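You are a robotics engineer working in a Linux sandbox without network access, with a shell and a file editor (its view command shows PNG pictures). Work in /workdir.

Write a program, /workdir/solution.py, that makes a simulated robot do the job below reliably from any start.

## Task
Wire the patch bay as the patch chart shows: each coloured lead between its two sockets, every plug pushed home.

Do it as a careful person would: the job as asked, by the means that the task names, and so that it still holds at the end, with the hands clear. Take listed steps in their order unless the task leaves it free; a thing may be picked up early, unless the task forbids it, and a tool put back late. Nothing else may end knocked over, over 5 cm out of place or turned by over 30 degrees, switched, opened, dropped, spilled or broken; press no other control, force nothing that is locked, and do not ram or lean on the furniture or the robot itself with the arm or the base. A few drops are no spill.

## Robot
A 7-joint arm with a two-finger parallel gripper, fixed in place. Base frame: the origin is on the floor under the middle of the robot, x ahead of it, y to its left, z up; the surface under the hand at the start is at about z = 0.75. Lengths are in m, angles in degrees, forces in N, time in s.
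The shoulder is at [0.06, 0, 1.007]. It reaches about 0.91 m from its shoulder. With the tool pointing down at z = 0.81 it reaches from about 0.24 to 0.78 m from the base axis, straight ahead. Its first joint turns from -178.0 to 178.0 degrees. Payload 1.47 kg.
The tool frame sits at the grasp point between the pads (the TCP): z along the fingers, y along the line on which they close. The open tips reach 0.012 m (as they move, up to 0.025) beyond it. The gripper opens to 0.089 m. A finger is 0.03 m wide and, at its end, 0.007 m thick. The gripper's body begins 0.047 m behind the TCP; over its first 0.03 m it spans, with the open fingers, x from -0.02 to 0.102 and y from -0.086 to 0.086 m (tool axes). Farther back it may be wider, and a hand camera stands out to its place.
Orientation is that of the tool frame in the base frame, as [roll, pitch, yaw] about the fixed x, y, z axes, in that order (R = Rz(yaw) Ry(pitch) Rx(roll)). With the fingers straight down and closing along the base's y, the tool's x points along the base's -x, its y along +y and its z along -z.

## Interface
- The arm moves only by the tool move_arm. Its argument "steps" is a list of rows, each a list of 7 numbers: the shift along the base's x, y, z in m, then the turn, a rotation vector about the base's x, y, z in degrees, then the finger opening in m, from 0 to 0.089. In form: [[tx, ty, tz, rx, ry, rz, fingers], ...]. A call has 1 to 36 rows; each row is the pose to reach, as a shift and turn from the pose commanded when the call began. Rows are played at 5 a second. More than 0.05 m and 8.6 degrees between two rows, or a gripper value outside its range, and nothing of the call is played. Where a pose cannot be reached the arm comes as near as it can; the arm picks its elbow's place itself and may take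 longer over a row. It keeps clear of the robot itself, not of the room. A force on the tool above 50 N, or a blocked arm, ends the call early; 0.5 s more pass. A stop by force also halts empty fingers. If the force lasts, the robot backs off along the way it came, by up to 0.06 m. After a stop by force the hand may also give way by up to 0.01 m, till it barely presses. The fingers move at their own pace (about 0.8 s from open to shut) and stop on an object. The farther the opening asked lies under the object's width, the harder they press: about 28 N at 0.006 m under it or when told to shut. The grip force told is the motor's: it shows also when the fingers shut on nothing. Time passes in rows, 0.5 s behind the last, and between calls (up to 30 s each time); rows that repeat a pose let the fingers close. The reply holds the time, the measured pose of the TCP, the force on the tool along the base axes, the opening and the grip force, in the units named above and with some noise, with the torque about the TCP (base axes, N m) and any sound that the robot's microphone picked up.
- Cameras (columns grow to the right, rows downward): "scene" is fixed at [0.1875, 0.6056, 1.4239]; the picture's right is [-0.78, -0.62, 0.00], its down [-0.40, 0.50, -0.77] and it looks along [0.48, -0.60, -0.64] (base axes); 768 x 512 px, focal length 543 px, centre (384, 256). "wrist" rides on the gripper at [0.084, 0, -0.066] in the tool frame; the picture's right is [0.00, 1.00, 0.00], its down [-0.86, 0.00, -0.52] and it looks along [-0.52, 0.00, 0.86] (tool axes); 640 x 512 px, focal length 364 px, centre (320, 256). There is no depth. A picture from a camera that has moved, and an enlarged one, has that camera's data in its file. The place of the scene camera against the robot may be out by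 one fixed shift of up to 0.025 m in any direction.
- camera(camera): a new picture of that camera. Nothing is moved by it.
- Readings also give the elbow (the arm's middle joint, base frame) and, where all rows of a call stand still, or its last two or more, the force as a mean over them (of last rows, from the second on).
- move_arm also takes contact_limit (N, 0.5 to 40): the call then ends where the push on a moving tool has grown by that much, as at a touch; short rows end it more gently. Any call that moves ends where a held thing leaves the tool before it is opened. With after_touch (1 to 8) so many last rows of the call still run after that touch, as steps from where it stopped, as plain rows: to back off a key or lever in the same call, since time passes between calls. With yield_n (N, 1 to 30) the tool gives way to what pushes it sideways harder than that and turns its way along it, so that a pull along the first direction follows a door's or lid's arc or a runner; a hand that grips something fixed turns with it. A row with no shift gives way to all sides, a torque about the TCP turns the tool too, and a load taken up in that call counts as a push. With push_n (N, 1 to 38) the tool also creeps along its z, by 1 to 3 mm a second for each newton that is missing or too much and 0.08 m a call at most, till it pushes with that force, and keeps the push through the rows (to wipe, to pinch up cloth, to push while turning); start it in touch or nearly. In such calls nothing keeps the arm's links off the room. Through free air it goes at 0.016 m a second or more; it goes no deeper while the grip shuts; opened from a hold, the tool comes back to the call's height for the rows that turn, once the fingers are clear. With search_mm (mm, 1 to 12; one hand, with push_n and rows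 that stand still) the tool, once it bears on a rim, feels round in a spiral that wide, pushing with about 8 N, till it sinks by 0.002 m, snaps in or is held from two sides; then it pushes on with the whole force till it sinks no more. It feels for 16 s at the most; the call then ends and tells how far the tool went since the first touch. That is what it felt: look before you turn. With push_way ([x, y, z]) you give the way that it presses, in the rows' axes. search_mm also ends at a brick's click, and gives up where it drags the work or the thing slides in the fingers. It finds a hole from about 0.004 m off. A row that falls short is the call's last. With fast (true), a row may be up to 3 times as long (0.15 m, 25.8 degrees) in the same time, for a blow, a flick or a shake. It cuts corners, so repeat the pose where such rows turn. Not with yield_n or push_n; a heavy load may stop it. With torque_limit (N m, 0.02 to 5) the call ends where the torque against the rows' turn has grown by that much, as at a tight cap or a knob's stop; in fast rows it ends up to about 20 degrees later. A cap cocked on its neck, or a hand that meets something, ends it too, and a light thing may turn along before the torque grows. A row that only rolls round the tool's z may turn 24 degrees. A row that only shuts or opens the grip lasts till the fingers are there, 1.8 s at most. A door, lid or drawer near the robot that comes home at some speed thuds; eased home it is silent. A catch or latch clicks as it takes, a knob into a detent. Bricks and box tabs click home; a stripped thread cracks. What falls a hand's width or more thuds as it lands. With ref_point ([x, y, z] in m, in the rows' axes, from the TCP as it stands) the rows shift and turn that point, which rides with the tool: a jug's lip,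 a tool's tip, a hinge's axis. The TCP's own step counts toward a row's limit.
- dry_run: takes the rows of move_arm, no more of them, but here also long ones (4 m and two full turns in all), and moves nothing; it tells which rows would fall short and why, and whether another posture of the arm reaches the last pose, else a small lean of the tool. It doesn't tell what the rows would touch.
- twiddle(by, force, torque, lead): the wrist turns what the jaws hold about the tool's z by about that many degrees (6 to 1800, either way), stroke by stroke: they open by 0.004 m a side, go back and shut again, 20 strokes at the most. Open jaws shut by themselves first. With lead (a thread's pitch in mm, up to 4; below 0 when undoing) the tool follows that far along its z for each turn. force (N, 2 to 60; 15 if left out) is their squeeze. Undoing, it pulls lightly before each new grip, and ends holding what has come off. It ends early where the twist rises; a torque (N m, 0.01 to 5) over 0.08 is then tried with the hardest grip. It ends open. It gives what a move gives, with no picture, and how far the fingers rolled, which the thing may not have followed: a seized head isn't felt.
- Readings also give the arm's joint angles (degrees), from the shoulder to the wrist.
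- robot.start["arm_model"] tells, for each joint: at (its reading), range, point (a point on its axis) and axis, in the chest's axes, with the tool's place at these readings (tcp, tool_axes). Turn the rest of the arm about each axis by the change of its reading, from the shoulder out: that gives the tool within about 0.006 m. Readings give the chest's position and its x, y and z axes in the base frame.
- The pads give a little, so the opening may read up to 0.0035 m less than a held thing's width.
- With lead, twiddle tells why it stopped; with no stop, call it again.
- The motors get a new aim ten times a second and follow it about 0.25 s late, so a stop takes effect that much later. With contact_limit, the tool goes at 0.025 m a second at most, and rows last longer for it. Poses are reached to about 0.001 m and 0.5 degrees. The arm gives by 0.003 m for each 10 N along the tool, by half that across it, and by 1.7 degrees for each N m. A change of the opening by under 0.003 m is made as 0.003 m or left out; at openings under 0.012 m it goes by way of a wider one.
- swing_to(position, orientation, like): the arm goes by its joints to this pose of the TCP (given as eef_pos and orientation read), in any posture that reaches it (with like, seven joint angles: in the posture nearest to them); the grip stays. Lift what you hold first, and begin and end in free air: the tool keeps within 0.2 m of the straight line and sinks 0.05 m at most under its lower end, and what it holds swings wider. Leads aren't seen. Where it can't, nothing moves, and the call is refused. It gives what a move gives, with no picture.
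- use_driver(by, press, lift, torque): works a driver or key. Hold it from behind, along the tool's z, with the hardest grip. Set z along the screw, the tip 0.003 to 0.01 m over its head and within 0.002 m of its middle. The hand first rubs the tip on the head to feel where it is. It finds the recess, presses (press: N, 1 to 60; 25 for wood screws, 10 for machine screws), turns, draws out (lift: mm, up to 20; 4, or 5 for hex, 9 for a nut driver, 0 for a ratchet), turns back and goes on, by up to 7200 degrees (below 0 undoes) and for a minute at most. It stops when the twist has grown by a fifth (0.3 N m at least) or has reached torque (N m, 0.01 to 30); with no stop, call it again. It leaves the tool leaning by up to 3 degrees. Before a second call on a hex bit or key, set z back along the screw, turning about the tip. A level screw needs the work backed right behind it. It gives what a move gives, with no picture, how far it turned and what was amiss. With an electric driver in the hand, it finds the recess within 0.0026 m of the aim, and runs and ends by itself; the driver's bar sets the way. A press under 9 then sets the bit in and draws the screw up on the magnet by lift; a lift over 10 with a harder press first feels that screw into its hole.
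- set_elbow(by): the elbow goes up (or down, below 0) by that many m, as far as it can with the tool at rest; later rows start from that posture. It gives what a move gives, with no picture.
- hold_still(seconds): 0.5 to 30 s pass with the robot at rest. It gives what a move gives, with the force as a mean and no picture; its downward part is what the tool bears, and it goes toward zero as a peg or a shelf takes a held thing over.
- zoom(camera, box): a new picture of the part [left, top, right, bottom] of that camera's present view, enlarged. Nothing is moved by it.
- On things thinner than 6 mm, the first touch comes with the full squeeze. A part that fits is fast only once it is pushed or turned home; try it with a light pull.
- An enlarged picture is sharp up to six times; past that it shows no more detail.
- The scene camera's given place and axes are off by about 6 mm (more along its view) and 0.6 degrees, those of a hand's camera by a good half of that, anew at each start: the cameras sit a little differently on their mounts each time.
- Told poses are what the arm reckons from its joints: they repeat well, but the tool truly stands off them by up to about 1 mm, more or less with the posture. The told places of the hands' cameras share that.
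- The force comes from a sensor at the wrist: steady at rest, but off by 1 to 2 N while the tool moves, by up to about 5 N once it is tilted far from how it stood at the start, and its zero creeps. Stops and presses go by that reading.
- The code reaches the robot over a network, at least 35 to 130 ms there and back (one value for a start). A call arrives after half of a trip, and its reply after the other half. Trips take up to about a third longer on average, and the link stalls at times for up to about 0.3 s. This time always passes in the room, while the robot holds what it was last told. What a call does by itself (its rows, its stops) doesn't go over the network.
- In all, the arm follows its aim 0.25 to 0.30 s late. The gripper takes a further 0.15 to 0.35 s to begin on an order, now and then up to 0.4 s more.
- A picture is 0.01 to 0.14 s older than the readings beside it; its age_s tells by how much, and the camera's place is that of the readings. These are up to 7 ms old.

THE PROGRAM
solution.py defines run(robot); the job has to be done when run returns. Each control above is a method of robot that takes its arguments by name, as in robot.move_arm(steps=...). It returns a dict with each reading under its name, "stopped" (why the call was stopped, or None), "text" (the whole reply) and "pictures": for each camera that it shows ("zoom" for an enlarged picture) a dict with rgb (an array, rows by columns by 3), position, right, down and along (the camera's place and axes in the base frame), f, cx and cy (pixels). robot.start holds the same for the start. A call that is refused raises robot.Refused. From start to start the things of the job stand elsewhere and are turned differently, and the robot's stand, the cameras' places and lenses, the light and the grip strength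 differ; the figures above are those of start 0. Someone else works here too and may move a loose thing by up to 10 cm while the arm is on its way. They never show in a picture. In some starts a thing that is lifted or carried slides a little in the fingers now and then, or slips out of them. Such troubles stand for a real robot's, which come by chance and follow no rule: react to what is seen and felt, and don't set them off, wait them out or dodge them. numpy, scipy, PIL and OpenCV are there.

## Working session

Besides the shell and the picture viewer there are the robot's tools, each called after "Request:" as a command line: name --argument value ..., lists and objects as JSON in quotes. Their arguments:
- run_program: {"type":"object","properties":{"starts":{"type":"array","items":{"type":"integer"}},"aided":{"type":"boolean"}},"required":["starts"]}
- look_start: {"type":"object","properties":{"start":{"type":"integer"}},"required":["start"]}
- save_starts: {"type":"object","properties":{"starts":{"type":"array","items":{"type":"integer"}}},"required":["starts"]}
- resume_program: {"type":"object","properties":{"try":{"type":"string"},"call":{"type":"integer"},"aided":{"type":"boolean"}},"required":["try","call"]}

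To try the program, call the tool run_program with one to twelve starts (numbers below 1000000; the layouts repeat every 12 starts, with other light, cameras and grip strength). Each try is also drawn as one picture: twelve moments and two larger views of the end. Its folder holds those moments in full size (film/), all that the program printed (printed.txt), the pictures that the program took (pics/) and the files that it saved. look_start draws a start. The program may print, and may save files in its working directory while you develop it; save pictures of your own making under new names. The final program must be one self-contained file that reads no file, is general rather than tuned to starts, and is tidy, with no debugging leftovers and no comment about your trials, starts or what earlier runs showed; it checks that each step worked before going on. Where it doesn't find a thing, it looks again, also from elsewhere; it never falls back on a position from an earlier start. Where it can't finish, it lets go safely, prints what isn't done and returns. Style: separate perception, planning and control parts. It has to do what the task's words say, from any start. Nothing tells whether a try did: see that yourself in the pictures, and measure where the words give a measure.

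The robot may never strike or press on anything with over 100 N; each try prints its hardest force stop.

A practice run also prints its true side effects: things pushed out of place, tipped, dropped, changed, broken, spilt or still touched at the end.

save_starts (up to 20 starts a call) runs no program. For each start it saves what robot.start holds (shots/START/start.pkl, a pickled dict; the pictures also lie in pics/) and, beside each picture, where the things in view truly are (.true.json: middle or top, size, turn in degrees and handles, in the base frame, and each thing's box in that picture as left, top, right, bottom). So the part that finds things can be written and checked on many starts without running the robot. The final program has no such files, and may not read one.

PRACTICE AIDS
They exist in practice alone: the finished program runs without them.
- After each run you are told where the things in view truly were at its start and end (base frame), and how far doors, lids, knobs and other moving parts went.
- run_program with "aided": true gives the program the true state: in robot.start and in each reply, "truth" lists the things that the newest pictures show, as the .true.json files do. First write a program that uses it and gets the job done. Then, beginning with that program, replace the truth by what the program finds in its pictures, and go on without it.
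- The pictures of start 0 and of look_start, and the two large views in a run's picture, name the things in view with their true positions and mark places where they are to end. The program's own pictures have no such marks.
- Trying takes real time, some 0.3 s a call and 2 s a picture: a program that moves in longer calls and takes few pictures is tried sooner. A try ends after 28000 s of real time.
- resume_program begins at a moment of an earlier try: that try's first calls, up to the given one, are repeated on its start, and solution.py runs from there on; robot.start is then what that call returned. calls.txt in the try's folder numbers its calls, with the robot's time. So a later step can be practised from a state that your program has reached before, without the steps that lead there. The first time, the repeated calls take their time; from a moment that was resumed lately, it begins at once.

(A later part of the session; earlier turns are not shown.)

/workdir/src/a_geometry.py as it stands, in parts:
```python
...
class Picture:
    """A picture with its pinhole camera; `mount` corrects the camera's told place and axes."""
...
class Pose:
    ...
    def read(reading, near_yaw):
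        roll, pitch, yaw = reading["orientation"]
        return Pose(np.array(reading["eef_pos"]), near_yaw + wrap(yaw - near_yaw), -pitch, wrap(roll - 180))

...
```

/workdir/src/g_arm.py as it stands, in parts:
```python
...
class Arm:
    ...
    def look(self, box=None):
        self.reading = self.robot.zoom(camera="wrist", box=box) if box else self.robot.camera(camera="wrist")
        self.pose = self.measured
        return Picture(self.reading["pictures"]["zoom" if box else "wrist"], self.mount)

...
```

```bash
cd /workdir && cat src/h_job.py dev/log.py dev/trace.py dev/b.sh dev/lib.py
```

```text
# ---------------------------------------------------------------------------
# Control: the job
# ---------------------------------------------------------------------------

HELD_PLUG_BOX = [170, 170, 470, 410]
PUSH_HOME_FORCE = 22.0


class Job:
    def __init__(self, robot):
        self.robot = robot
        self.arm = Arm(robot)
        self.room = None
        self.patches, self.paper = [], None
        self.home = set()

    # Getting about

    def travel(self, goal, rest=0):
        self.arm.move(*self.room.judge().route(self.arm.pose, goal, opening=max(self.arm.opening, JUST_OPEN)), rest=rest)

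    def straighten(self):
        self.travel(HOME)
        self.arm.straighten()

    # Looking

    def sight(self, picture, patch):
        return Sight(picture, patch.rgb, self.paper)

    def study_bay(self):
        """Find the bay, and calibrate the hand camera on its sockets."""
        arm, top = self.arm, TABLE_Z + BAY_HEIGHT
        bay = locate_bay(Picture(self.robot.camera(camera="scene")["pictures"]["scene"]), top)
        self.room = Room(bay)
        self.straighten()
        pictures = []
        for distance, yaw, pitch in [(0.34, 0, 50), (0.28, -70, 45), (0.28, -70, 10), (0.24, 0, 20), (0.26, 130, -5), (0.28, 70, 35)]:
            self.travel(viewing(bay.origin, distance, yaw, pitch), rest=2)
            pictures.append(arm.look())
        arm.mount, self.room.bay = calibrate(pictures, locate_bay(pictures[0], top))

    def study_chart(self):
        self.travel(viewing(np.array([0.86, self.room.bay.origin[1], 0.85]), 0.48, 0, 70, 10), rest=2)
        picture = self.arm.look()
        self.room.chart = locate_chart(picture)
        self.patches, self.paper = read_chart(picture, self.room.chart)
        self.room.loose = {patch: [] for patch in self.patches}

    def relocate_bay(self):
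        self.arm.grip(WIDE_OPEN)
        self.travel(viewing(self.room.bay.origin, 0.36, 0, 40, 5), rest=2)
        picture = self.arm.look()
        bay = locate_bay(picture, TABLE_Z + BAY_HEIGHT)
        bay = bay and refine_bay(picture, bay)
        if bay is None:
            raise Setback("the bay is not where it was")
        self.room.bay = bay

    def loose_count(self, patch):
        return sum(socket not in self.room.filled for socket in patch.sockets)

    def loose_plugs(self, patch, pictures):
        standing = [Plug(self.room.bay.sockets[socket], -UP) for socket in patch.sockets if socket in self.room.filled]
        eye = pictures[0].origin
        return [plug for plug in find_plugs([self.sight(picture, patch) for picture in pictures])
                if self.room.distances(plug.at(np.array([-0.03, 0, 0.028]))).min() > -0.003
                and all(norm(np.cross(other.middle - eye, unit(plug.middle - eye))) > 0.015 for other in standing)]

    def look_over(self, spot):
        """Look down on a spot and note the loose plugs round it; gives those that show, by patch."""
        if self.arm.contorted:
            self.straighten()
        self.travel(plan_overview(self.room, spot, self.arm.pose))
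        self.arm.grip(WIDE_OPEN)
        picture, seen = self.arm.look(), {}
        for patch in self.patches:
            seen[patch] = self.loose_plugs(patch, [picture])[:self.loose_count(patch)] if self.loose_count(patch) else []
            unseen = [plug for plug in self.room.loose[patch] if all(norm(plug.middle - new.middle) > 0.025 for new in seen[patch])]
            unseen.sort(key=lambda plug: -norm(plug.middle - spot))
            self.room.loose[patch] = (seen[patch] + unseen)[:self.loose_count(patch)]
        return seen

    def find(self, patch):
        """The lead's loose plugs, freshly seen: first where they should be, then all over the table."""
        hints = [plug.middle for plug in self.room.loose[patch]]
        centre = np.mean(hints or SWEEP, 0)
        found = []
        for spot in [centre] + hints[:2 * (len(hints) > 1)] + sorted(SWEEP, key=lambda spot: norm(spot - centre)):
            seen = self.look_over(spot)[patch]
            found = seen + [plug for plug in found if all(norm(plug.middle - new.middle) > 0.025 for new in seen)]
            if len(found) >= self.loose_count(patch):
                self.room.loose[patch] = found[:self.loose_count(patch)]
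                return self.room.loose[patch]
        raise Setback("a plug is nowhere to be seen")

    def note_moved(self, patch, old, new):
        self.room.loose[patch] = [plug for plug in self.room.loose[patch] if plug is not old] + [new] * (new is not None)

    # Handling a plug

    def pick_up(self, patch, plug, plan):
        """Look closely at a plug and grasp it as `plan` says; gives the plug in the tool frame."""
        arm, pictures = self.arm, []
        arm.grip(ROUND_PLUG)
        grasp = plan(plug)
        for side in (-1, 1):
            self.travel(grasp.shifted(grasp.axes @ [-0.015, 0.03 * side, -0.09] + 0.015 * UP), rest=1)
            pictures.append(arm.look())
        closer = cheapest([(norm(seen.middle - plug.middle), seen) for seen in self.loose_plugs(patch, pictures)], 0.06)
        if closer is None:
            raise Setback("the plug is not where it was")
        self.note_moved(patch, plug, closer)
        grasp = plan(closer)
        if grasp is None:
            raise Setback("no room to grasp the plug")
        self.travel(grasp.backed(0.04), rest=1)
        if polish([self.sight(arm.look(), patch)], closer, 0.001, 0.03).support[0] < 0.45:
            raise Setback("the plug has been moved")
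        arm.move(grasp, step=0.005, contact_limit=6)
        arm.grip(0)
        if not arm.holds_barrel:
            raise Setback("the fingers missed the barrel")
        self.note_moved(patch, closer, None)
        held = closer.inside(arm.measured)
        return Plug(held.front * [1, 0, 1], unit(held.way * [1, 0, 1]))

    def let_go(self, opening=ROUND_PLUG):
        self.arm.grip(opening)
        self.arm.move(self.arm.pose.backed(0.06), step=0.01, contact_limit=6)

    def drag(self, patch, plug, places):
        held = self.pick_up(patch, plug, lambda plug: plan_dragging_grasp(self.room, plug))
        try:
            self.arm.move(*plan_drag(self.room, self.arm.pose, held, places), step=0.02, contact_limit=7)
        finally:
            self.note_moved(patch, None, held.outside(self.arm.pose))
        self.let_go()

    def draw_out(self, patch, plug):
        """Free a cord from under the bay. Pulled upwards it takes the bay's weight off itself and slides."""
        arm = self.arm
        held = self.pick_up(patch, plug, lambda plug: plan_dragging_grasp(self.room, plug, best_pitch=30))
        entry = cord_entry(self.room.bay, plug)
        swing, way = plan_drawing_out(arm.pose, held, entry)
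        arm.move(*swing, step=0.01)
        slack = 0
        while slack < 3 and norm(arm.pose.to_base(held.tail) - entry) < CORD_LENGTH + 0.05:
            pose = arm.pose
            arm.move(Pose.placing(held.middle, pose.to_base(held.middle) + 0.02 * way, pose.yaw, 0.96 * pose.pitch), step=0.005, rest=2)
            slack = slack + 1 if -arm.force @ way < 3 else 0
            if norm(arm.force) > 22:
                raise Setback("the cord is stuck under the bay")
        end = laid_down(arm.pose, held, lane_place(self.room.bay, 0, -90 * np.sign(self.room.bay.to_local(entry)[1]), LANE - 0.03))
        arm.move(end.shifted(0.1 * UP), end, step=0.02, contact_limit=7)
        self.note_moved(patch, None, held.outside(arm.pose))
        self.let_go()
        self.relocate_bay()

    def take_aim(self, patch, socket, held, yaw):
        """Bring the tip just over the socket, going by pictures that show both."""
        arm = self.arm
        for height in (0.008, 0.003):
            bay = refine_bay(arm.look(), self.room.bay)
            held = measure_held(self.sight(arm.look(HELD_PLUG_BOX), patch), arm.pose, held)
            if held is None or bay is None:
                raise Setback("the plug or the socket does not show")
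            arm.move(aimed(held, bay.sockets[socket] + height * UP, yaw), step=0.005, rest=3)
        return held

    def insert(self, patch, socket, plug):
        arm = self.arm
        held = self.pick_up(patch, plug, lambda plug: plan_inserting_grasp(self.room, plug, 45 if socket < 8 else 60))
        yaw = plan_lean(self.room, socket, held, None)
        try:
            arm.move(*plan_carry(self.room, socket, arm.pose, held, yaw), step=0.02, rest=1, contact_limit=7)
            for width in (4, 7):
                held = self.take_aim(patch, socket, held, yaw)
                above, zero = arm.pose, arm.force[2]
                arm.push_down(11 + zero, 3, search_mm=width)
                arm.push_down(1 + zero, 6, yield_n=1)
                height, sure = standing_height([self.sight(arm.look(), patch)], self.room.bay.sockets[socket])
                if above.position[2] - arm.pose.position[2] > 0.014 and height < 0.019 and sure > 0.4:
                    break
                arm.move(above.shifted(0.012 * UP), step=0.005, rest=1)
            else:
                raise Setback("the plug does not enter the socket")
        except Setback:
            self.note_moved(patch, None, plug)
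            raise
        self.room.filled[socket] = patch
        arm.grip(JUST_OPEN)
        self.press_home(patch, socket, height)

    def press_home(self, patch, socket, height):
        arm = self.arm
        for on_shoulder in (0, 0.03):
            arm.move(plan_pressing_grasp(self.room, socket, height + on_shoulder, arm.pose), step=0.005, contact_limit=6, rest=2)
            zero = arm.force[2]
            arm.grip(0)
            arm.push_down(PUSH_HOME_FORCE + zero, 14, yield_n=1)
            arm.push_down(1 + zero, 6, yield_n=1)
            arm.grip(JUST_OPEN)
            height, sure = standing_height([self.sight(arm.look(), patch)], self.room.bay.sockets[socket])
            if height < 0.003 and sure > 0.4:
                self.home.add(socket)
                break
        self.let_go(JUST_OPEN)

    # The job

    def advance(self, patch):
        """Take the next step with a lead."""
        room, (first, second) = self.room, patch.sockets
        plugs = self.find(patch)
        if len(plugs) == 2:
            near, far = sorted(plugs, key=lambda plug: room.bay.to_local(plug.middle)[1])
            if (trails_well(room.bay, first, far) and room.bay.to_local(near.middle)[0] < -0.1
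                    and abs(wrap(azimuth(near.way) + 90)) < 70 and plan_inserting_grasp(room, near, 45)):
                self.insert(patch, first, near)
                room.loose[patch] = tethered_places(room.bay, first)[:1]
                return
            choices = plan_laying_out(room, patch, plugs)
        else:
            if 60 < azimuth(plugs[0].way) % 360 < 200 and plan_inserting_grasp(room, plugs[0], 60):
                return self.insert(patch, second, plugs[0])
            choices = [(plugs[0], tethered_places(room.bay, first))]
        for plug, places in choices:
            if plan_dragging_grasp(room, plug):
                return self.drag(patch, plug, places)
        raise Setback("no room to grasp a plug")

    def recover(self):
        arm = self.arm
        with suppress(Setback):
            if arm.holding:
                arm.move(*arm.trail[::-1], contact_limit=8)
        with suppress(Setback):
            self.let_go(max(arm.opening, JUST_OPEN))
        with suppress(Setback):
            self.straighten()

    def work(self):
        self.study_bay()
        self.study_chart()
        for spot in SWEEP:
            self.look_over(spot)
        for patch in self.patches:
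            trapped = [plug for plug in self.room.loose[patch] if cord_entry(self.room.bay, plug) is not None]
            if trapped:
                self.draw_out(patch, min(trapped, key=lambda plug: abs(self.room.bay.to_local(plug.middle)[1])))
        for patch in work_order(self.patches):
            for _ in range(10):
                if not self.loose_count(patch):
                    break
                try:
                    self.advance(patch)
                except Setback as setback:
                    print(f"{patch.name}: {setback}")
                    self.recover()


def run(robot):
    Job(robot).work()


# ---- dev logging ----
import pickle as _pk
class _Spy:
    def __init__(s, robot):
        s._r = robot; s.start = robot.start; s.Refused = robot.Refused; s.meta = []; s.tag = ''; s.extra = {}
        s.log = open('moves.txt', 'w')
    def __getattr__(s, name):
        f = getattr(s._r, name)
        def call(**kw):
            r = f(**kw)
            if r.get('pictures'):
                pc = {k: v for k, v in list(r['pictures'].values())[0].items() if k != 'rgb'}
                pc.update({k: r.get(k) for k in ('eef_pos', 'orientation', 'grip_width', 'truth', 'time_s')}, tag=s.tag, **s.extra)
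                s.meta.append(pc); _pk.dump(s.meta, open('meta.pkl', 'wb')); s.truth = r.get('truth')
            opts = {k: (len(v) if k == 'steps' else np.round(v, 3).tolist() if not isinstance(v, str) else v) for k, v in kw.items()}
            odd = [l for l in r['text'].split('\n') if l and not l.startswith(('time_s', 'eef_pos', 'orient', 'contact_f', 'moment', 'grip_w', 'grasp_f', 'joint', 'elbow', 'chest'))]
            print(r.get('time_s'), len(s.meta) - 1, name, opts, *(r.get(k) for k in ('eef_pos', 'orientation', 'contact_force', 'grip_width', 'joint angles')), odd or '', file=s.log, flush=True)
            return r
        return call
_run = run
def run(robot):
    global SPY
    SPY = _Spy(robot); _run(SPY)


# ---- dev tracing ----
import builtins as _b, traceback as _tb
np.set_printoptions(suppress=True, precision=4, linewidth=200)
_T = open('trace.txt', 'w')
_NAMES = {0: 'red', 1: 'yellow', 3: 'green', 4: 'purple', 5: 'white', 6: 'blue'}
def _fmt(v):
    if isinstance(v, Patch): return _NAMES[v.sockets[0]]
    if isinstance(v, Plug): return f"P({v.front.round(4)} az{azimuth(v.way):.0f} dr{v.droop:.0f} {'' if v.support is None else v.support.round(2)})"
    if isinstance(v, Pose): return f"H({v.position.round(3)} {v.yaw:.0f} {v.pitch:.0f})"
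    if isinstance(v, Frame): return f"F({v.origin.round(4)} {v.yaw:.1f})"
    if isinstance(v, (list, tuple)): return '[' + ' '.join(_fmt(x) for x in v[:2]) + ']'
    if isinstance(v, (float, np.floating)): return f'{v:.4f}'
    if isinstance(v, (int, str, np.ndarray, np.integer, np.bool_)) or v is None: return str(v)
    return '.'
def _t(*a): _b.print(f'#{len(SPY.meta)-1}', *a, file=_T, flush=True); _b.print('--', *a, file=SPY.log, flush=True)
def _wrap(owner, name, before=True):
    f = owner[name] if isinstance(owner, dict) else getattr(owner, name)
    def g(*a, **k):
        if before: _t(name, *(_fmt(x) for x in a if _fmt(x) != '.'))
        r = f(*a, **k)
        if r is not None or not before: _t('  ', name, '->', _fmt(r))
        return r
    owner.__setitem__(name, g) if isinstance(owner, dict) else setattr(owner, name, g)
for _n in ('drag', 'draw_out', 'insert', 'press_home', 'recover', 'straighten', 'relocate_bay', 'inspect'):
    if hasattr(Job, _n): _wrap(Job, _n)
for _n in ('find', 'pick_up'): _wrap(Job, _n, False)
for _n in ('standing_height', 'refine_bay'): _wrap(globals(), _n, False)
_mh = measure_held
def measure_held(sight, pose, expected):
    r = _mh(sight, pose, expected); SPY.meta[-1].update(tag='held', expected=(expected.front, expected.way)); e = ''
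    for t in SPY.truth or []:
        if r is not None and t['name'].endswith('plug') and norm(t['centre'] - r.outside(pose).at(-0.008)) < 0.015:
            e = f"err {((r.outside(pose).at(-0.008) - t['centre']) @ turn(UP, pose.yaw) * 1000).round(1)} tilt {t.get('tilt')} vs {90 - r.outside(pose).droop:.1f}"
    _t('   held', _fmt(r), e); return r
def _snap(job, tag):
    c = SPY.start['pictures'].get('scene')
    if c is None: c = SPY.start['pictures']['scene'] = SPY.camera(camera='scene')['pictures']['scene']
    P = Picture(c); X = job.room.bay.to_base([-0.08, 0.03, 0.02]); u, v = P.project(X); h = min(P.f * 0.22 / P.depth(X), 255)
    u = np.clip(u, 1.5 * h, 768 - 1.5 * h); v = np.clip(v, h, 512 - h); SPY.tag = 'snap ' + tag
    SPY.zoom(camera='scene', box=[int(x) for x in (u - 1.5 * h, v - h, u + 1.5 * h, v + h)]); SPY.tag = ''
_adv = Job.advance
def _advance(job, patch, *a):
    SPY.extra = dict(mount=job.arm.mount, colour=patch.rgb, paper=job.paper, name=_fmt(patch), bay=(job.room.bay.origin, job.room.bay.axes), colours=[p.rgb for p in job.patches])
    try: return _adv(job, patch, *a)
    except Setback as e: _t('SETBACK', e, [f.name for f in _tb.extract_tb(e.__traceback__) if f.name != 'g'][2:]); raise
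    finally: _snap(job, _fmt(patch))
Job.advance = _advance
#!/bin/bash
cd /workdir; if [ "$1" = final ]; then cat src/*.py > solution.py; else cat src/*.py dev/trace.py $1 dev/log.py > solution.py; fi; python3 -m py_compile solution.py
import glob,pickle,sys,os,time
for f in sorted(glob.glob('/workdir/src/*.py')): exec(compile(open(f).read(),f,'exec'))
def load(f): return pickle.load(open(f,'rb'))
def save(name,rgb): cv2.imwrite(f'/workdir/tmp/{name}.png',np.ascontiguousarray(np.clip(rgb,0,255).astype(np.uint8)[...,::-1]) if rgb.ndim==3 else np.clip(rgb,0,255).astype(np.uint8))
def tile(ims,cols):
    h=max(i.shape[0] for i in ims); w=max(i.shape[1] for i in ims)
    ims=[np.dstack([i]*3) if i.ndim==2 else i for i in ims]
    ims=[np.pad(i,((0,h-i.shape[0]),(0,w-i.shape[1]),(0,0))) for i in ims]; ims+=[ims[0]*0]*(-len(ims)%cols)
    return np.vstack([np.hstack(ims[i:i+cols]) for i in range(0,len(ims),cols)])
np.set_printoptions(suppress=True,precision=4,linewidth=170)
def pics(run):
    run=run if '/' in run else '/workdir/runs/'+run
    meta=load(run+'/meta.pkl'); fs=sorted([f for f in glob.glob(run+'/pics/*.png') if not os.path.basename(f).startswith('000_')],key=lambda f:int(os.path.basename(f).split('_')[0]))
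    if len(fs)!=len(meta): print('count mismatch',len(fs),len(meta))
    for m,f in zip(meta,fs): m['rgb']=cv2.imread(f)[...,::-1]; m['file']=f
    return meta
def scene(run):
    import json
    d=json.load(open(f'/workdir/runs/{run}/pics/000_scene.json')); d['rgb']=cv2.imread(f'/workdir/runs/{run}/pics/000_scene.png')[...,::-1]; return d
def true_plugs(truth):
    out=[]
    for t in truth or []:
        if t['name'].endswith(' plug'):
            ti=np.radians(t.get('tilt',0)); d=heading(t['yaw']+90)*np.sin(ti)+UP*np.cos(ti); out.append((t['name'].split()[0],np.array(t['centre'])-0.008*d,-d))
    return out
NAMES=['red','yellow','green','purple','white','blue']
def draw(im,P,pl,col=(0,255,255),txt=None):
    side=unit(np.cross(pl.way,pl.front-P.origin))
    o=[(30,3.2),(0,3.2),(0,7),(-34,7),(-34,4),(-46,3)]; o=o+[(s,-w) for s,w in o[::-1]]
    px=P.project(np.array([pl.front+s/1e3*pl.way+w/1e3*side for s,w in o]))
    if np.abs(px).max()>5000: return
    cv2.polylines(im,[np.int32(px*16)],True,col,1,cv2.LINE_AA,4)
    if txt: cv2.putText(im,txt,tuple(np.int32(px[0])),0,0.45,col)
```

```bash
cd /workdir && cat src/b_bay.py src/c_chart.py src/d_plugs.py
```

```text
# ---------------------------------------------------------------------------
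# Perception: the bay
# ---------------------------------------------------------------------------

SOCKET_NAMES = "12345678ABCDEFGH"
SOCKETS = np.array([[0.066 * (0.5 - row), 0.036 * (3.5 - column), 0.0] for row in (0, 1) for column in range(8)])
HOLE_RADIUS, RING_RADIUS = 0.0036, 0.0098
BAY_HEIGHT = 0.055


class Bay(Frame):
    """The bay's top face: x towards the numbered row, y towards socket 1, z up."""

    @property
    def sockets(self):
        return self.to_base(SOCKETS)

    def moved(self, change):
        return Bay(self.origin + change[:3], Rotation.from_rotvec(change[3:]).as_matrix() @ self.axes)


def ring_likeness(grey, step):
    """How much each place of a plan view, `step` metres to the pixel, looks like a socket."""
    half = int(round((RING_RADIUS + 0.002) / step))
    radius = np.hypot(*np.mgrid[-half:half + 1, -half:half + 1]) * step
    inside = lambda edge: np.clip((edge - radius) / max(step, 0.0008) + 0.5, 0, 1)
    window = inside(RING_RADIUS + 0.0018)
    window /= window.sum()
    template = inside(RING_RADIUS) - 1.2 * inside(HOLE_RADIUS)
    template -= (template * window).sum()
    template /= np.sqrt((template ** 2 * window).sum())
    spread = cv2.filter2D(grey ** 2, -1, window) - cv2.filter2D(grey, -1, window) ** 2
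    return cv2.filter2D(grey, -1, template * window) / np.sqrt(np.maximum(spread, 0) + 9.0)


def locate_bay(picture, top_z):
    """Search a whole picture for the two rows of sockets; None if they are not in it."""
    step = 0.0015
    x, y = np.meshgrid(np.arange(0.25, 0.95, step), np.arange(-0.55, 0.55, step), indexing="ij")
    plane = np.stack([x, y, np.full_like(x, top_z)], -1)
    score = ring_likeness(picture.sample(plane).mean(2, dtype=np.float32), step)
    score *= picture.contains(picture.project(plane), 4)
    score = cv2.GaussianBlur(ndimage.maximum_filter(np.maximum(score - 0.35, 0), 3), (0, 0), 0.8)
    peaks = np.argwhere((score == ndimage.maximum_filter(score, 9)) & (score > 0.15))
    peaks = peaks[np.argsort(-score[tuple(peaks.T)])[:12]]
    best, best_score = None, 2.2
    for yaw in np.arange(-60, 60, 0.75) if len(peaks) else []:
        axes = turn(UP, yaw)
        offsets = (SOCKETS @ axes.T)[:, :2] / step
        centres = (peaks[:, None] - offsets).reshape(-1, 2)
        totals = sample(score, (centres[:, None] + offsets)[..., ::-1]).sum(1)
        if totals.max() > best_score:
            best_score = totals.max()
            best = Bay(plane[0, 0] + np.append(centres[totals.argmax()] * step, 0), axes)
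    return best


def sight_sockets(picture, bay, reach):
    """The sockets that show within `reach` of where they are expected: (indices, pixels)."""
    step = 0.0004
    inner = int(reach / step) + 1
    half = inner + int((RING_RADIUS + 0.002) / step)
    patch = np.dstack([*np.mgrid[-half:half + 1, -half:half + 1] * step, np.zeros((2 * half + 1,) * 2)])
    grey = picture.rgb.mean(2, dtype=np.float32)
    indices, pixels = [], []
    for index, socket in enumerate(SOCKETS):
        centre = bay.to_base(socket)
        if not picture.contains(picture.project(centre), abs(picture.f * RING_RADIUS / picture.depth(centre))):
            continue
        score = ring_likeness(picture.sample(bay.to_base(socket + patch), grey), step)
        score = score[half - inner:half + inner + 1, half - inner:half + inner + 1]
        i, j = np.unravel_index(score.argmax(), score.shape)
        if score[i, j] < 0.75 or min(i, j) == 0 or max(i, j) == 2 * inner:
            continue
        found = np.array([i + peak_offset(*score[i - 1:i + 2, j]), j + peak_offset(*score[i, j - 1:j + 2]), inner])
        indices.append(index)
        pixels.append(picture.project(bay.to_base(socket + (found - inner) * step)))
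    return np.array(indices, int), np.array(pixels).reshape(-1, 2)


def peak_offset(before, at, after):
    return 0.5 * (before - after) / np.minimum(before - 2 * at + after, -1e-9)


def calibrate(pictures, bay):
    """Fit the hand camera's mount and the bay's pose together to the sockets in several pictures.

    Each picture may be off by the arm's own small error. Gives (mount, bay), or None if they don't agree."""
    spread = np.r_[[0.012] * 3, [0.015] * 3, 1, 1, 0.003, 0.02, 0.02, 1, [0.0006] * 3 * len(pictures)]
    guess = np.zeros(len(spread))
    for reach in (0.014, 0.003):
        sightings = [sight_sockets(picture, bay.moved(guess[6:12]), reach) for picture in pictures]

        def misfit(x):
            sockets, errors = bay.moved(x[6:12]).sockets, [x / spread]
            for picture, (indices, pixels), slack in zip(pictures, sightings, x[12:].reshape(-1, 3)):
                picture.remount(x[:6])
                errors.append((picture.project(sockets[indices] + slack) - pixels).ravel() / 0.2)
            return np.concatenate(errors)

        guess = least_squares(misfit, guess, loss="soft_l1", f_scale=2, x_scale=0.003, max_nfev=60).x
        errors = np.abs(misfit(guess))
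    if min(len(indices) for indices, _ in sightings) < 5 or np.percentile(errors, 90) > 2.5:
        return None
    return guess[:6], bay.moved(guess[6:12])


def refine_bay(picture, bay, reach=0.006):
    """The bay's pose from the sockets that show near their expected places; None if too few do."""
    indices, pixels = sight_sockets(picture, bay, reach)
    if len(indices) < 3:
        return None
    spread = np.array([1, 1, 0.001, 0.004, 0.004, 1])

    def misfit(change):
        return np.r_[change / spread, (picture.project(bay.moved(change).sockets[indices]) - pixels).ravel() / 0.2]

    fit = least_squares(misfit, np.zeros(6), loss="soft_l1", x_scale=0.003)
    return bay.moved(fit.x) if np.median(np.abs(fit.fun[6:])) < 2 else None


# ---------------------------------------------------------------------------
# Perception: the chart
# ---------------------------------------------------------------------------

CHART_LEAN = 30.0
PANEL_CORNERS = np.array([[0, 0.198, 0.261], [0, -0.198, 0.261], [0, -0.198, 0.075], [0, 0.198, 0.075]])
PANEL_DISCS = np.array([[0, 0.0447 * (3.5 - column), height] for height in (0.209, 0.127) for column in range(8)])


@dataclass(eq=False)
class Patch:
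    """One line of the chart: a lead's colour as the hand camera sees it, and its two sockets."""
    rgb: np.ndarray
    sockets: tuple

    @property
    def name(self):
        return " to ".join(SOCKET_NAMES[socket] for socket in self.sockets)


def dark_panels(picture):
    """The corners of dark quadrangles inside a bright frame, clockwise from the top left."""
    grey = cv2.GaussianBlur(picture.rgb.min(2), (0, 0), 0.7)
    for level in np.percentile(grey, 98) * np.array([0.6, 0.7, 0.5, 0.8, 0.4]):
        outlines, family = cv2.findContours(np.uint8(grey > level), cv2.RETR_CCOMP, cv2.CHAIN_APPROX_NONE)
        for outline, (_, _, _, parent) in zip(outlines, family[0]):
            if parent < 0 or cv2.contourArea(outline) < 5000:
                continue
            hull = cv2.convexHull(outline)
            corners = cv2.approxPolyDP(hull, 0.03 * cv2.arcLength(hull, True), True)[:, 0]
            if len(corners) == 4:
                across, down = (corners - corners.mean(0)).T
                yield corners[np.argsort(np.arctan2(down, across))]


def locate_chart(picture):
    """The chart's face (origin at the middle of its foot, y to its left, z up its slope), or None."""
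    def face(x):
        return Frame(np.array([x[0], x[1], TABLE_Z]), turn(UP, x[2]) @ turn([0, 1, 0], CHART_LEAN))

    for corners in dark_panels(picture):
        guess = np.r_[picture.on_level(corners[2:].mean(0), TABLE_Z + 0.07)[:2], azimuth(picture.axes[:, 2])]
        fit = least_squares(lambda x: (picture.project(face(x).to_base(PANEL_CORNERS)) - corners).ravel(), guess,
                            loss="soft_l1", x_scale=[0.01, 0.01, 3])
        if np.median(np.abs(fit.fun)) < 2 and np.abs(fit.fun).max() < 12:
            return face(fit.x)
    return None


def read_chart(picture, chart):
    """The patches on the chart and the colour of its paper; None unless the discs pair up clearly."""
    def colour_at(point, size):
        grid = np.array(list(itertools.product([0], *[np.linspace(-size, size, 5)] * 2)))
        return np.median(picture.sample(chart.to_base(point + grid)), 0)

    paper = np.median([colour_at([0, side * 0.206, z], 0.002) for side in (-1, 1) for z in (0.1, 0.17, 0.24)], 0)
    colours = [colour_at(disc, 0.004) for disc in PANEL_DISCS]
    used = [k for k, disc in enumerate(PANEL_DISCS) if (colour_at(disc, 0.0015) / paper).max() > 0.45]
    patches = []
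    for k in used:
        others = sorted((norm((colours[k] - colours[j]) / paper), j) for j in used if j != k)
        if len(others) == 0 or others[0][0] > 0.3 or (len(others) > 1 and others[1][0] < 1.5 * others[0][0]):
            return None
        if k < others[0][1]:
            patches.append(Patch((colours[k] + colours[others[0][1]]) / 2, (k, others[0][1])))
    if not patches or sorted(socket for patch in patches for socket in patch.sockets) != used:
        return None
    return patches, paper


# ---------------------------------------------------------------------------
# Perception: the plugs
# ---------------------------------------------------------------------------

SHAFT_LENGTH, BARREL_LENGTH, SLEEVE_LENGTH = 0.030, 0.034, 0.012
BARREL_RADIUS = 0.007
LYING_Z = TABLE_Z + BARREL_RADIUS
CLEARLY_SEEN = 0.6


@dataclass
class Plug:
    """A plug: where its shaft leaves the barrel, which way its tip points, and how well each picture bears it out."""
    front: np.ndarray
    way: np.ndarray
    support: np.ndarray = None

    def at(self, along):
        return self.front + np.multiply.outer(along, self.way)

    @property
    def tip(self):
        return self.at(SHAFT_LENGTH)

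    @property
    def middle(self):
        return self.at(-BARREL_LENGTH / 2)

    @property
    def tail(self):
        return self.at(-BARREL_LENGTH - SLEEVE_LENGTH)

    @property
    def droop(self):
        return angle_between(self.way, UP) - 90

    def inside(self, frame):
        return Plug(frame.to_local(self.front), self.way @ frame.axes, self.support)

    def outside(self, frame):
        return Plug(frame.to_base(self.front), frame.axes @ self.way, self.support)


def ramp(values, zero, one):
    return np.clip((values - zero) / (one - zero), 0, 1)


def chroma(rgb):
    """Colour without brightness, as (warm against cold, green against magenta)."""
    return np.log(np.asarray(rgb, np.float32) + 4) @ np.float32([[1, -0.58], [0, 1.16], [-1, -0.58]])


def tint_map(picture, rgb, paper):
    """How much each pixel has the given colour, from 0 to 1."""
    smooth = cv2.GaussianBlur(picture.rgb.astype(np.float32), (0, 0), 0.7)
    light = smooth.max(2) / np.percentile(smooth[::8, ::8].max(2), 90)
    wanted = chroma(rgb) - chroma(paper)
    if norm(wanted) < 0.3:
        warm, green = np.moveaxis(chroma(smooth) - chroma(rgb), -1, 0)
        tint = ramp(warm, 0.14, 0.04) * ramp(warm, -0.22, -0.1) * ramp(abs(green), 0.12, 0.05) * ramp(light, 0.3, 0.5)
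    else:
        seen = chroma(smooth) - chroma(paper)
        along = seen @ unit(wanted)
        tint = ramp(along / norm(wanted), 0.27, 0.5) * ramp(along / (norm(seen) + 1e-6), 0.86, 0.95) * ramp(light, 0.1, 0.2)
    return tint.astype(np.float32)


class Sight:
    """One picture, prepared for finding the plugs of one colour.

    Probes are laid out round a plug in millimetres as (along its axis, across it, bulge of a rim, along its image)."""

    OUTLINE = np.array([[s, 7 * side, 0, 0, 0, side, 0, 0] for s in (-3, -9, -16, -23, -29) for side in (-1, 1)]
                       + [[0, 5.2 * side, 4.7, 0, 0, 0, 0, 1] for side in (-1, 1)] * 2
                       + [[-33.5, 4.8 * side, -3.5, 0, 0, 0, 0, -1] for side in (-1, 1)] * 2).reshape(-1, 2, 4)
    CORE = np.array([[s, w, 0, 0] for s in (-7, -14, -21, -27) for w in (-2.5, 2.5)])
    SLEEVE = np.array([[s, w, -2, 0] for s in (-39, -43) for w in (-1.8, 1.8)])
    RINGS = np.array([[s, w, 0, 0] for s in (15.8, 18.3, 20.8, 23.3, 25.8) for w in (-1.8, 0, 1.8)])

    def __init__(self, picture, rgb, paper):
        self.picture = picture
        self.tint = tint_map(picture, rgb, paper)
        self.light = np.log(picture.rgb.max(2).astype(np.float32) + 8)

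    def pixels(self, fronts, ways, probes):
        """Where the probes appear for each of many poses."""
        view = unit(fronts - self.picture.origin)
        across = unit(np.cross(ways, view))
        along = np.cross(view, across)
        slant = np.abs((ways * view).sum(-1, keepdims=True))
        return self.picture.project(fronts[:, None] + probes @ np.stack([ways, across, slant * along, along], 1) / 1000)

    def match(self, fronts, ways, margins=(0.7, 1.5, 2.6)):
        """How well plugs in these poses explain the picture, from about 0 to 1."""
        def probe(image, probes):
            return sample(image, self.pixels(fronts, ways, probes))

        edge, outward = self.OUTLINE[:, 0], self.OUTLINE[:, 1]
        inner, outer = (probe(self.tint, np.vstack([edge + side * m * outward for m in margins])) for side in (-1, 1))
        core = probe(self.tint, self.CORE).mean(1)
        sleeve = ramp(probe(self.light, self.CORE).mean(1, keepdims=True) - probe(self.light, self.SLEEVE), 0.2, 0.9).mean(1)
        shaft = probe(self.light, self.RINGS).reshape(-1, 5, 3).mean(2)
        rings = ramp(np.minimum(shaft[:, :3:2], shaft[:, 2::2]) - shaft[:, 1::2], 0, 0.3).mean(1)
        in_view = self.picture.contains(self.picture.project(fronts - 0.017 * ways), 5)
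        side_on = ramp(np.abs((unit(fronts - self.picture.origin) * ways).sum(1)), 1.2, 0.75)
        return (inner - outer).mean(1) * (0.5 + 0.5 * core) * (0.6 + 0.4 * sleeve + 0.15 * rings) * in_view * side_on

    def seeds(self):
        """Pixels in the middle of coloured areas about as wide as a barrel."""
        depth = cv2.distanceTransform(np.uint8(cv2.blur(self.tint, (3, 3)) > 0.5), cv2.DIST_L2, 5)
        rows, columns = np.nonzero((depth >= 2.5) & (depth > ndimage.maximum_filter(depth, 7) - 0.3))
        pixels, widths = np.c_[columns, rows], depth[rows, columns]
        places = self.picture.on_level(pixels, LYING_Z)
        sizes = widths * self.picture.depth(places) / self.picture.f / BARREL_RADIUS
        chosen = []
        for k in sorted(np.flatnonzero((sizes > 0.6) & (sizes < 2.5) & (places[:, 0] > 0.15)), key=lambda k: -widths[k]):
            if not chosen or norm(pixels[chosen] - pixels[k]).min() > 2 * widths[k]:
                chosen.append(k)
        return pixels[chosen]

    def first_guess(self, pixel):
        """The best of a coarse set of poses whose barrel covers the pixel."""
        levels = [self.picture.on_level(pixel, LYING_Z + height) for height in (0, 0.055)]
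        ways = [turn(UP, yaw) @ turn([0, 1, 0], droop)[:, 0] for droop in (0, 35, 65) for yaw in range(0, 360, 15)]
        ways = np.repeat(ways, 5, 0)
        fronts = np.vstack([level + ways * np.resize(np.linspace(0.007, 0.027, 5), (len(ways), 1)) for level in levels])
        ways = np.vstack([ways] * len(levels))
        scores = self.match(fronts, ways, margins=(2.6,)) + plausibility(fronts, ways)
        return Plug(fronts[scores.argmax()], ways[scores.argmax()], scores.max(keepdims=True))


def plausibility(fronts, ways):
    """A plug does not sink into the table, and most often it lies flat on it."""
    sag = BARREL_RADIUS * np.hypot(ways[:, 0], ways[:, 1])
    ends = [SHAFT_LENGTH * ways[:, 2] - 0.3 * sag, -sag, -BARREL_LENGTH * ways[:, 2] - sag]
    gap = fronts[:, 2] + np.min(ends, 0) - TABLE_Z
    return 60 * np.minimum(gap + 0.001, 0) - 0.05 * ramp(gap, 0.001, 0.006) - 0.03 * ramp(abs(ways[:, 2]), 0, 0.15)


def polish(sights, plug, shift=0.002, swing=0.12):
    """Improve a plug's pose by a shrinking random search."""
    random = np.random.default_rng(0)
    mean, spread = np.r_[plug.middle, plug.way], np.diag(np.repeat([shift, swing], 3) ** 2)
    for _ in range(12):
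        trials = np.vstack([mean, random.multivariate_normal(mean, spread, 120)])
        ways = trials[:, 3:] = unit(trials[:, 3:])
        fronts = trials[:, :3] + ways * BARREL_LENGTH / 2
        support = np.array([sight.match(fronts, ways) for sight in sights])
        best = np.argsort(-np.maximum(support, 0.25).sum(0) - plausibility(fronts, ways))[:15]
        steps = trials[best] - mean
        mean, spread = trials[best].mean(0), 0.3 * spread + 0.7 * steps.T @ steps / len(best)
    return Plug(fronts[best[0]], ways[best[0]], support[:, best[0]])


def settle_depth(sights, seen_by, plug):
    """Of the poses that look alike from one camera, the one that suits all pictures best."""
    view = unit(plug.middle - seen_by.picture.origin)
    flat = unit(plug.way - (plug.way @ view) * view)
    heights, slants = (grid.reshape(-1, 1) for grid in np.meshgrid(np.arange(0, 0.13, 0.004), np.arange(-1.2, 1.21, 0.15)))
    ways = np.cos(slants) * flat + np.sin(slants) * view
    fronts = plug.middle + view * (LYING_Z + heights - plug.middle[2]) / view[2] + ways * BARREL_LENGTH / 2
    best = (sum(sight.match(fronts, ways) for sight in sights) + plausibility(fronts, ways)).argmax()
    return Plug(fronts[best], ways[best])


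def distinct(plugs, sights):
    """Best first, without those that merely explain a better one's pixels over again."""
    kept = []
    for plug in sorted(plugs, key=lambda plug: -plug.support.sum()):
        eye = sights[plug.support.argmax()].picture.origin
        if all(norm(np.cross(other.middle - eye, unit(plug.middle - eye))) > 0.012 for other in kept):
            kept.append(plug)
    return kept


def find_plugs(sights):
    """The plugs of one colour that show clearly (in two pictures, if there are several), best first."""
    found = []
    for sight in sights:
        for guess in distinct([sight.first_guess(pixel) for pixel in sight.seeds()], [sight])[:6]:
            plug = polish([sight], guess) if guess.support[0] > 0.3 else guess
            if plug.support[0] > 0.45:
                found.append(polish(sights, settle_depth(sights, sight, plug)))
    return [plug for plug in distinct(found, sights) if np.sort(plug.support)[-2:].mean() > CLEARLY_SEEN]


def measure_held(sight, pose, expected):
    """The plug between the fingers in the tool frame, or None; it can only have shifted in the plane of the pads."""
    grid = np.mgrid[-0.012:0.0121:0.003, -0.02:0.0201:0.002, -0.6:0.61:0.1].reshape(3, -1, 1)
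    normal = np.cross([0, 1, 0], expected.way)
    ways = (np.cos(grid[2]) * expected.way + np.sin(grid[2]) * normal) @ pose.axes.T
    fronts = pose.to_base(expected.middle + grid[0] * normal + grid[1] * expected.way) + ways * BARREL_LENGTH / 2
    best = (sight.match(fronts, ways) - 0.1 * np.abs(grid[2, :, 0])).argmax()
    plug = polish([sight], Plug(fronts[best], ways[best]), 0.001, 0.05)
    return plug.inside(pose) if plug.support[0] > 0.45 else None


def standing_height(sights, socket):
    """How far the barrel of a plug standing in the socket is above the bay, and how sure that is."""
    shifts = np.mgrid[-0.0015:0.002:0.0015, -0.0015:0.002:0.0015, -0.002:0.03:0.001].reshape(3, -1).T
    scores = np.array([sight.match(socket + shifts, np.tile(-UP, (len(shifts), 1))) for sight in sights])
    best = scores.sum(0).argmax()
    return shifts[best, 2], scores[:, best].max()
```

View /workdir/start0/pics/000_scene.png

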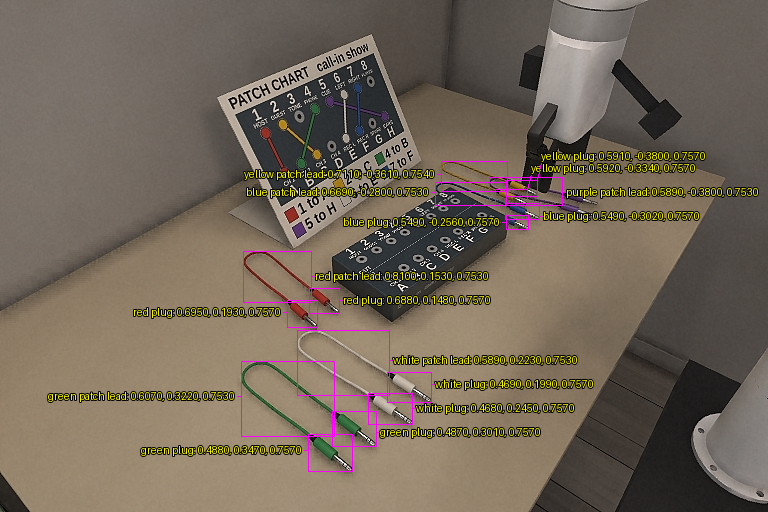

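```bash
cd /workdir && python3 - <<'E'
import re
s=open('src/g_arm.py').read()
s=s.replace('''        self.reading = self.robot.zoom(camera="wrist", box=box) if box else self.robot.camera(camera="wrist")
        self.pose = self.measured
        return Picture(self.reading["pictures"]["zoom" if box else "wrist"], self.mount)''','''        reply = self.robot.zoom(camera="wrist", box=box) if box else self.robot.camera(camera="wrist")
        return Picture(reply["pictures"]["zoom" if box else "wrist"], self.mount)''')
open('src/g_arm.py','w').write(s)
s=open('dev/log.py').read()
s=s.replace("            r = f(**kw)\n","            r = f(**kw)\n            if r.get('eef_pos') is not None: s.last = r\n")
s=s.replace("pc.update({k: r.get(k) for k in ('eef_pos', 'orientation', 'grip_width', 'truth', 'time_s')}, tag=s.tag, **s.extra)","pc.update({k: s.last.get(k) for k in ('eef_pos', 'orientation', 'grip_width', 'time_s')}, truth=r.get('truth'), tag=s.tag, **s.extra)")
s=s.replace("s.extra = {}\n","s.extra = {}; s.last = robot.start; s.truth = None\n")
open('dev/log.py','w').write(s)
E
cat runs/016_start24/moves.txt | cut -c1-400; cat start0/pics/000_wrist.json; ls runs | tail -5; cat dev/base.py | head -60
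```

```text
None 0 camera {'camera': 'scene'} None None None None None ['taken']
-- straighten
5.8 0 move_arm {'steps': 23} [0.4395, 0.0, 1.0798] [-179.7, -19.9, -0.2] [0.1, 0.4, 0.3] 0.0889 [17.9, -36.6, -13.8, 136.4, -11.3, 59.9, 9.5] 
7.5 0 swing_to {'position': [0.44, 0.0, 1.08], 'orientation': [-179.7, -19.9, -0.2], 'like': [0, -20, 0, 115, 0, 60, 0]} [0.4396, 0.0002, 1.0797] [-179.8, -20.1, 0.0] [0.3, -0.1, 0.2] 0.0889 [-20.7, -37.1, 15.6, 136.4, 13.6, 60.1, -11.3] 
9.3 0 move_arm {'steps': 6} [0.5026, -0.0762, 1.02] [180.0, -49.8, 0.0] [0.2, 0.0, 0.0] 0.0889 [1.5, -29.6, -7.3, 157.8, 34.9, 2.5, -40.8] ['mean force: [0.55, -0.34, 0.4]']
None 1 camera {'camera': 'wrist'} None None None None None ['taken']
{"position": [0.3049, 0.041, 1.1567], "right": [-0.0017, 1.0, -0.002], "down": [0.855, 0.0025, 0.5188], "along": [0.5188, -0.0009, -0.855], "f": 364.3, "cx": 320.0, "cy": 256.0, "age_s": 0.026}015_start21
015_start22
015_start23
016_start24
016_start25
import numpy as np, cv2, pickle, time, os
from scipy.spatial.transform import Rotation as Rot

def R_of(o): return Rot.from_euler('xyz', o, degrees=True).as_matrix()
def rz(d): return Rot.from_euler('z', d, degrees=True).as_matrix()
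def ry(d): return Rot.from_euler('y', d, degrees=True).as_matrix()
def rx(d): return Rot.from_euler('x', d, degrees=True).as_matrix()
DOWN = np.diag([-1., 1., -1.])

class Arm:
    def __init__(s, robot):
        s.r = robot; s.last = robot.start
        s.p = np.array(s.last['eef_pos']); s.R = R_of(s.last['orientation']); s.g = min(0.089, s.last['grip_width'])
        if s.last['grasp_force'] > 5: s.g = 0.0
        s.n = 0
    def go(s, p=None, R=None, g=None, step=0.04, ang=8, hold=0, **kw):
        p = s.p if p is None else np.array(p, float); R = s.R if R is None else R; g = s.g if g is None else g
        rv = Rot.from_matrix(R @ s.R.T).as_rotvec(degrees=True); d = p - s.p
        n = max(1, int(np.ceil(max(np.linalg.norm(d) / step, np.linalg.norm(rv) / ang))))
        if n + hold > 36:
            s.go(s.p + d / 2, Rot.from_rotvec(rv / 2, degrees=True).as_matrix() @ s.R, g, step, ang, 0, **kw)
            return s.go(p, R, g, step, ang, hold, **kw)
        rows = [[*(d * k / n), *(rv * k / n), g] for k in range(1, n + 1)]
        rows += [rows[-1]] * hold
        s.last = s.r.move_arm(steps=[[float(v) for v in r] for r in rows], **kw)
        s.p, s.R, s.g = p, R, g
        if s.last['stopped'] or kw.get('push_n') or 'out of reach' in s.last['text']:
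            print('STOP', s.last['text'].replace(chr(10),'; '))
            s.p = np.array(s.last['eef_pos']); s.R = R_of(s.last['orientation'])
        return s.last
    def pic(s, cam='wrist', box=None, name=None):
        r = s.r.camera(camera=cam) if box is None else s.r.zoom(camera=cam, box=[int(b) for b in box])
        pc = list(r['pictures'].values())[0]
        pc['eef_pos'] = s.last['eef_pos']; pc['orientation'] = s.last['orientation']; pc['truth'] = r.get('truth')
        s.n += 1
        pickle.dump(pc, open(f'p{s.n:03d}_{name or cam}.pkl', 'wb'))
        return pc
    def zoom_at(s, X, half=0.1, cam='scene', name=None):
        c = s.scene if cam == 'scene' else None
        d = np.array(X) - c['position']; z = d @ c['along']
        u = c['cx'] + c['f'] * (d @ c['right']) / z; v = c['cy'] + c['f'] * (d @ c['down']) / z; h = c['f'] * half / z
        u = np.clip(u, 1.5*h, 768-1.5*h); v = np.clip(v, h, 512-h)
        return s.pic(cam, [u - 1.5*h, v - h, u + 1.5*h, v + h], name)

def brief(r): return {k:r[k] for k in r if k in ('time_s','eef_pos','contact_force','moment','grip_width','grasp_force','stopped','joint angles') or 'sound' in k}
def hand(psi, pitch=0, roll=0):
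    # psi: azimuth of tool x (camera side); pitch>0: fingers point toward the camera side
    return rz(psi) @ ry(-pitch) @ rx(roll) @ np.diag([1., -1., -1.])
CAM = np.array([0.084, 0, -0.066]); CAMZ = np.array([-0.5178, 0, 0.8555])
def view(X, d, R): return np.array(X) - R @ (CAMZ * d + CAM)
def swing(a, p, R, like=None):
    kw = {} if like is None else {'like': [float(v) for v in like]}
    a.last = a.r.swing_to(position=[float(v) for v in p], orientation=[float(v) for v in Rot.from_matrix(R).as_euler('xyz', degrees=True)], **kw)
    a.p, a.R = np.array(p, float), R
    return a.last

def unpack(R, near):
    psi, a, b = Rot.from_matrix(R @ np.diag([1., -1., -1.])).as_euler('ZYX', degrees=True)
    return near + (psi - near + 180) % 360 - 180, -a, b
def goh(a, p, psi, pitch=0, roll=0, g=None, step=0.04, ang=8, hold=1, **kw):
```

```bash
cd /workdir && dev/b.sh
```

```text
(no output)
```

Request:
run_program --starts '[24,26]' --aided true

```text
start 24: the program ran to its end; ended at 2272 s after 982 calls; force stops 0; side effects: none; picture: runs/017_start24/film.png
truly, at the start (base frame, m): green patch lead middle [0.607, 0.322, 0.753]; green plug middle [0.488, 0.347, 0.757], turned -91.0 degrees; green plug middle [0.487, 0.301, 0.757], turned -91.0 degrees; white patch lead middle [0.589, 0.223, 0.753]; white plug middle [0.468, 0.245, 0.757], turned -89.0 degrees; white plug middle [0.469, 0.199, 0.757], turned -89.0 degrees; red patch lead middle [0.81, 0.153, 0.753]; red plug middle [0.695, 0.193, 0.757], turned -98.0 degrees; red plug middle [0.688, 0.148, 0.757], turned -98.0 degrees; blue patch lead middle [0.669, -0.28, 0.753]; blue plug middle [0.549, -0.256, 0.757], turned -90.0 degrees; blue plug middle [0.549, -0.302,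 0.757], turned -90.0 degrees; yellow patch lead middle [0.711, -0.361, 0.754]; yellow plug middle [0.592, -0.334, 0.757], turned -92.0 degrees; yellow plug middle [0.591, -0.38, 0.757], turned -92.0 degrees; purple patch lead middle [0.589, -0.38, 0.753]
truly, at the end (base frame, m): green patch lead middle [0.367, 0.041, 0.757]; green plug middle [0.44, 0.141, 0.757], turned -53.0 degrees; green plug middle [0.432, -0.023, 0.763], turned 176.0 degrees; white patch lead middle [0.373, -0.016, 0.754]; white plug middle [0.423, 0.094, 0.757], turned -44.0 degrees; white plug middle [0.404, -0.061, 0.757], turned 131.0 degrees; red patch lead middle [0.606, 0.035, 0.851]; red plug middle [0.605, 0.075, 0.813], turned 84.0 degrees; red plug middle [0.671, 0.067, 0.813], turned 162.0 degrees; blue patch lead middle [0.645, -0.11, 0.836]; blue plug middle [0.585, -0.104, 0.813], turned -125.0 degrees; blue plug middle [0.646, -0.147, 0.813], turned 168.0 degrees; yellow patch lead middle [0.639, 0.019, 0.942]; yellow plug middle [0.667, 0.031, 0.813], turned -168.0 degrees; yellow plug middle [0.596, 0.003, 0.834], turned -156.0 degrees; purple patch lead middle [0.61, -0.148, 0.855]
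6 to E: the plug or the socket does not show
5 to H: stopped in row 15: the held thing left the tool; the commanded pose is now the measured one
5 to H: stopped in row 4: the force on the tool changed by as much as was asked; the commanded pose now lies on the row's line, as far along as the tool got
5 to H: the plug or the socket does not show
4 to B: the plug does not enter the socket
4 to B: stopped in row 17: the force on the tool changed by as much as was asked; the commanded pose now lies on the row's line, as far along as the tool got
4 to B: stopped in row 13: the force on the tool changed by as much as was asked; the commanded pose now lies on the row's line, as far along as the tool got
4 to B: stopped in row 7: the force on the tool changed by as much as was asked; the commanded pose now lies on the row's line, as far along as the tool got
2 to C: the plug does not enter the socket
2 to C: a plug is nowhere to be seen
2 to C: a plug is nowhere to be seen
2 to C: a plug is nowhere to be seen
2 to C: a plug is nowhere to be seen
2 to C: a plug is nowhere to be seen
2 to C: a plug is nowhere to be seen
2 to C: a plug is nowhere to be seen
1 to A: stopped in row 17: the force on the tool changed by as much as was asked; the commanded pose now lies on the row's line, as far along as the tool got

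start 26: the program ran to its end; ended at 2390 s after 1095 calls; force stops 1, the hardest at 50 N; side effects: none; picture: runs/017_start26/film.png
truly, at the start (base frame, m): green patch lead middle [0.526, 0.388, 0.753]; green plug middle [0.427, 0.419, 0.757], turned -119.0 degrees; green plug middle [0.405, 0.379, 0.757], turned -119.0 degrees; white patch lead middle [0.782, 0.339, 0.753]; white plug middle [0.67, 0.387, 0.757], turned -104.0 degrees; white plug middle [0.659, 0.343, 0.757], turned -104.0 degrees; red patch lead middle [0.592, 0.354, 0.753]; red plug middle [0.478, 0.308, 0.757], turned -57.0 degrees; red plug middle [0.503, 0.27, 0.757], turned -57.0 degrees; blue patch lead middle [0.691, -0.164, 0.753]; blue plug middle [0.571, -0.142, 0.757], turned -90.0 degrees; blue plug middle [0.572, -0.188, 0.757], turned -90.0 degrees; yellow patch lead middle [0.654, -0.278, 0.753]; yellow plug middle [0.535, -0.252, 0.757], turned -91.0 degrees; yellow plug middle [0.534, -0.298, 0.757], turned -91.0 degrees; purple patch lead middle [0.754, -0.283, 0.756]
truly, at the end (base frame, m): green patch lead middle [0.501, 0.043, 0.827]; green plug middle [0.418, 0.132, 0.757], turned 57.0 degrees; green plug middle [0.589, 0.077, 0.813], turned 111.0 degrees; white patch lead middle [0.503, -0.031, 0.826]; white plug middle [0.353, -0.014, 0.757], turned 58.0 degrees; white plug middle [0.603, 0.008, 0.83], turned 174.0 degrees; red patch lead middle [0.449, 0.239, 0.756]; red plug middle [0.329, 0.258, 0.757], turned -59.0 degrees; red plug middle [0.382, 0.103, 0.758], turned -33.0 degrees; blue patch lead middle [0.607, -0.008, 0.843]; blue plug middle [0.539, -0.007, 0.813], turned -79.0 degrees; blue plug middle [0.611, -0.028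, 0.813], turned -165.0 degrees; yellow patch lead middle [0.31, 0.152, 0.753]; yellow plug middle [0.39, -0.017, 0.757], turned 48.0 degrees; yellow plug middle [0.337, 0.342, 0.757], turned 167.0 degrees; purple patch lead middle [0.524, -0.005, 0.863]
ped in row 8: the force on the tool changed by as much as was asked; the commanded pose now lies on the row's line, as far along as the tool got
2 to C: stopped in row 8: the force on the tool changed by as much as was asked; the commanded pose now lies on the row's line, as far along as the tool got
2 to C: stopped in row 8: the force on the tool changed by as much as was asked; the commanded pose now lies on the row's line, as far along as the tool got
2 to C: stopped in row 8: the force on the tool changed by as much as was asked; the commanded pose now lies on the row's line, as far along as the tool got
2 to C: stopped in row 8: the force on the tool changed by as much as was asked; the commanded pose now lies on the row's line, as far along as the tool got
2 to C: stopped in row 8: the force on the tool changed by as much as was asked; the commanded pose now lies on the row's line, as far along as the tool got
2 to C: stopped in row 8: the force on the tool changed by as much as was asked; the commanded pose now lies on the row's line, as far along as the tool got
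1 to A: stopped in row 7: the force on the tool changed by as much as was asked; the commanded pose now lies on the row's line, as far along as the tool got
1 to A: stopped in row 8: the force on the tool changed by as much as was asked; the commanded pose now lies on the row's line, as far along as the tool got
1 to A: stopped in row 8: the force on the tool changed by as much as was asked; the commanded pose now lies on the row's line, as far along as the tool got
1 to A: stopped in row 8: the force on the tool changed by as much as was asked; the commanded pose now lies on the row's line, as far along as the tool got
1 to A: stopped in row 9: the force on the tool changed by as much as was asked; the commanded pose now lies on the row's line, as far along as the tool got
1 to A: stopped in row 8: the force on the tool changed by as much as was asked; the commanded pose now lies on the row's line, as far along as the tool got
1 to A: stopped in row 8: the force on the tool changed by as much as was asked; the commanded pose now lies on the row's line, as far along as the tool got
1 to A: stopped in row 9: the force on the tool changed by as much as was asked; the commanded pose now lies on the row's line, as far along as the tool got
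1 to A: stopped in row 9: the force on the tool changed by as much as was asked; the commanded pose now lies on the row's line, as far along as the tool got
```

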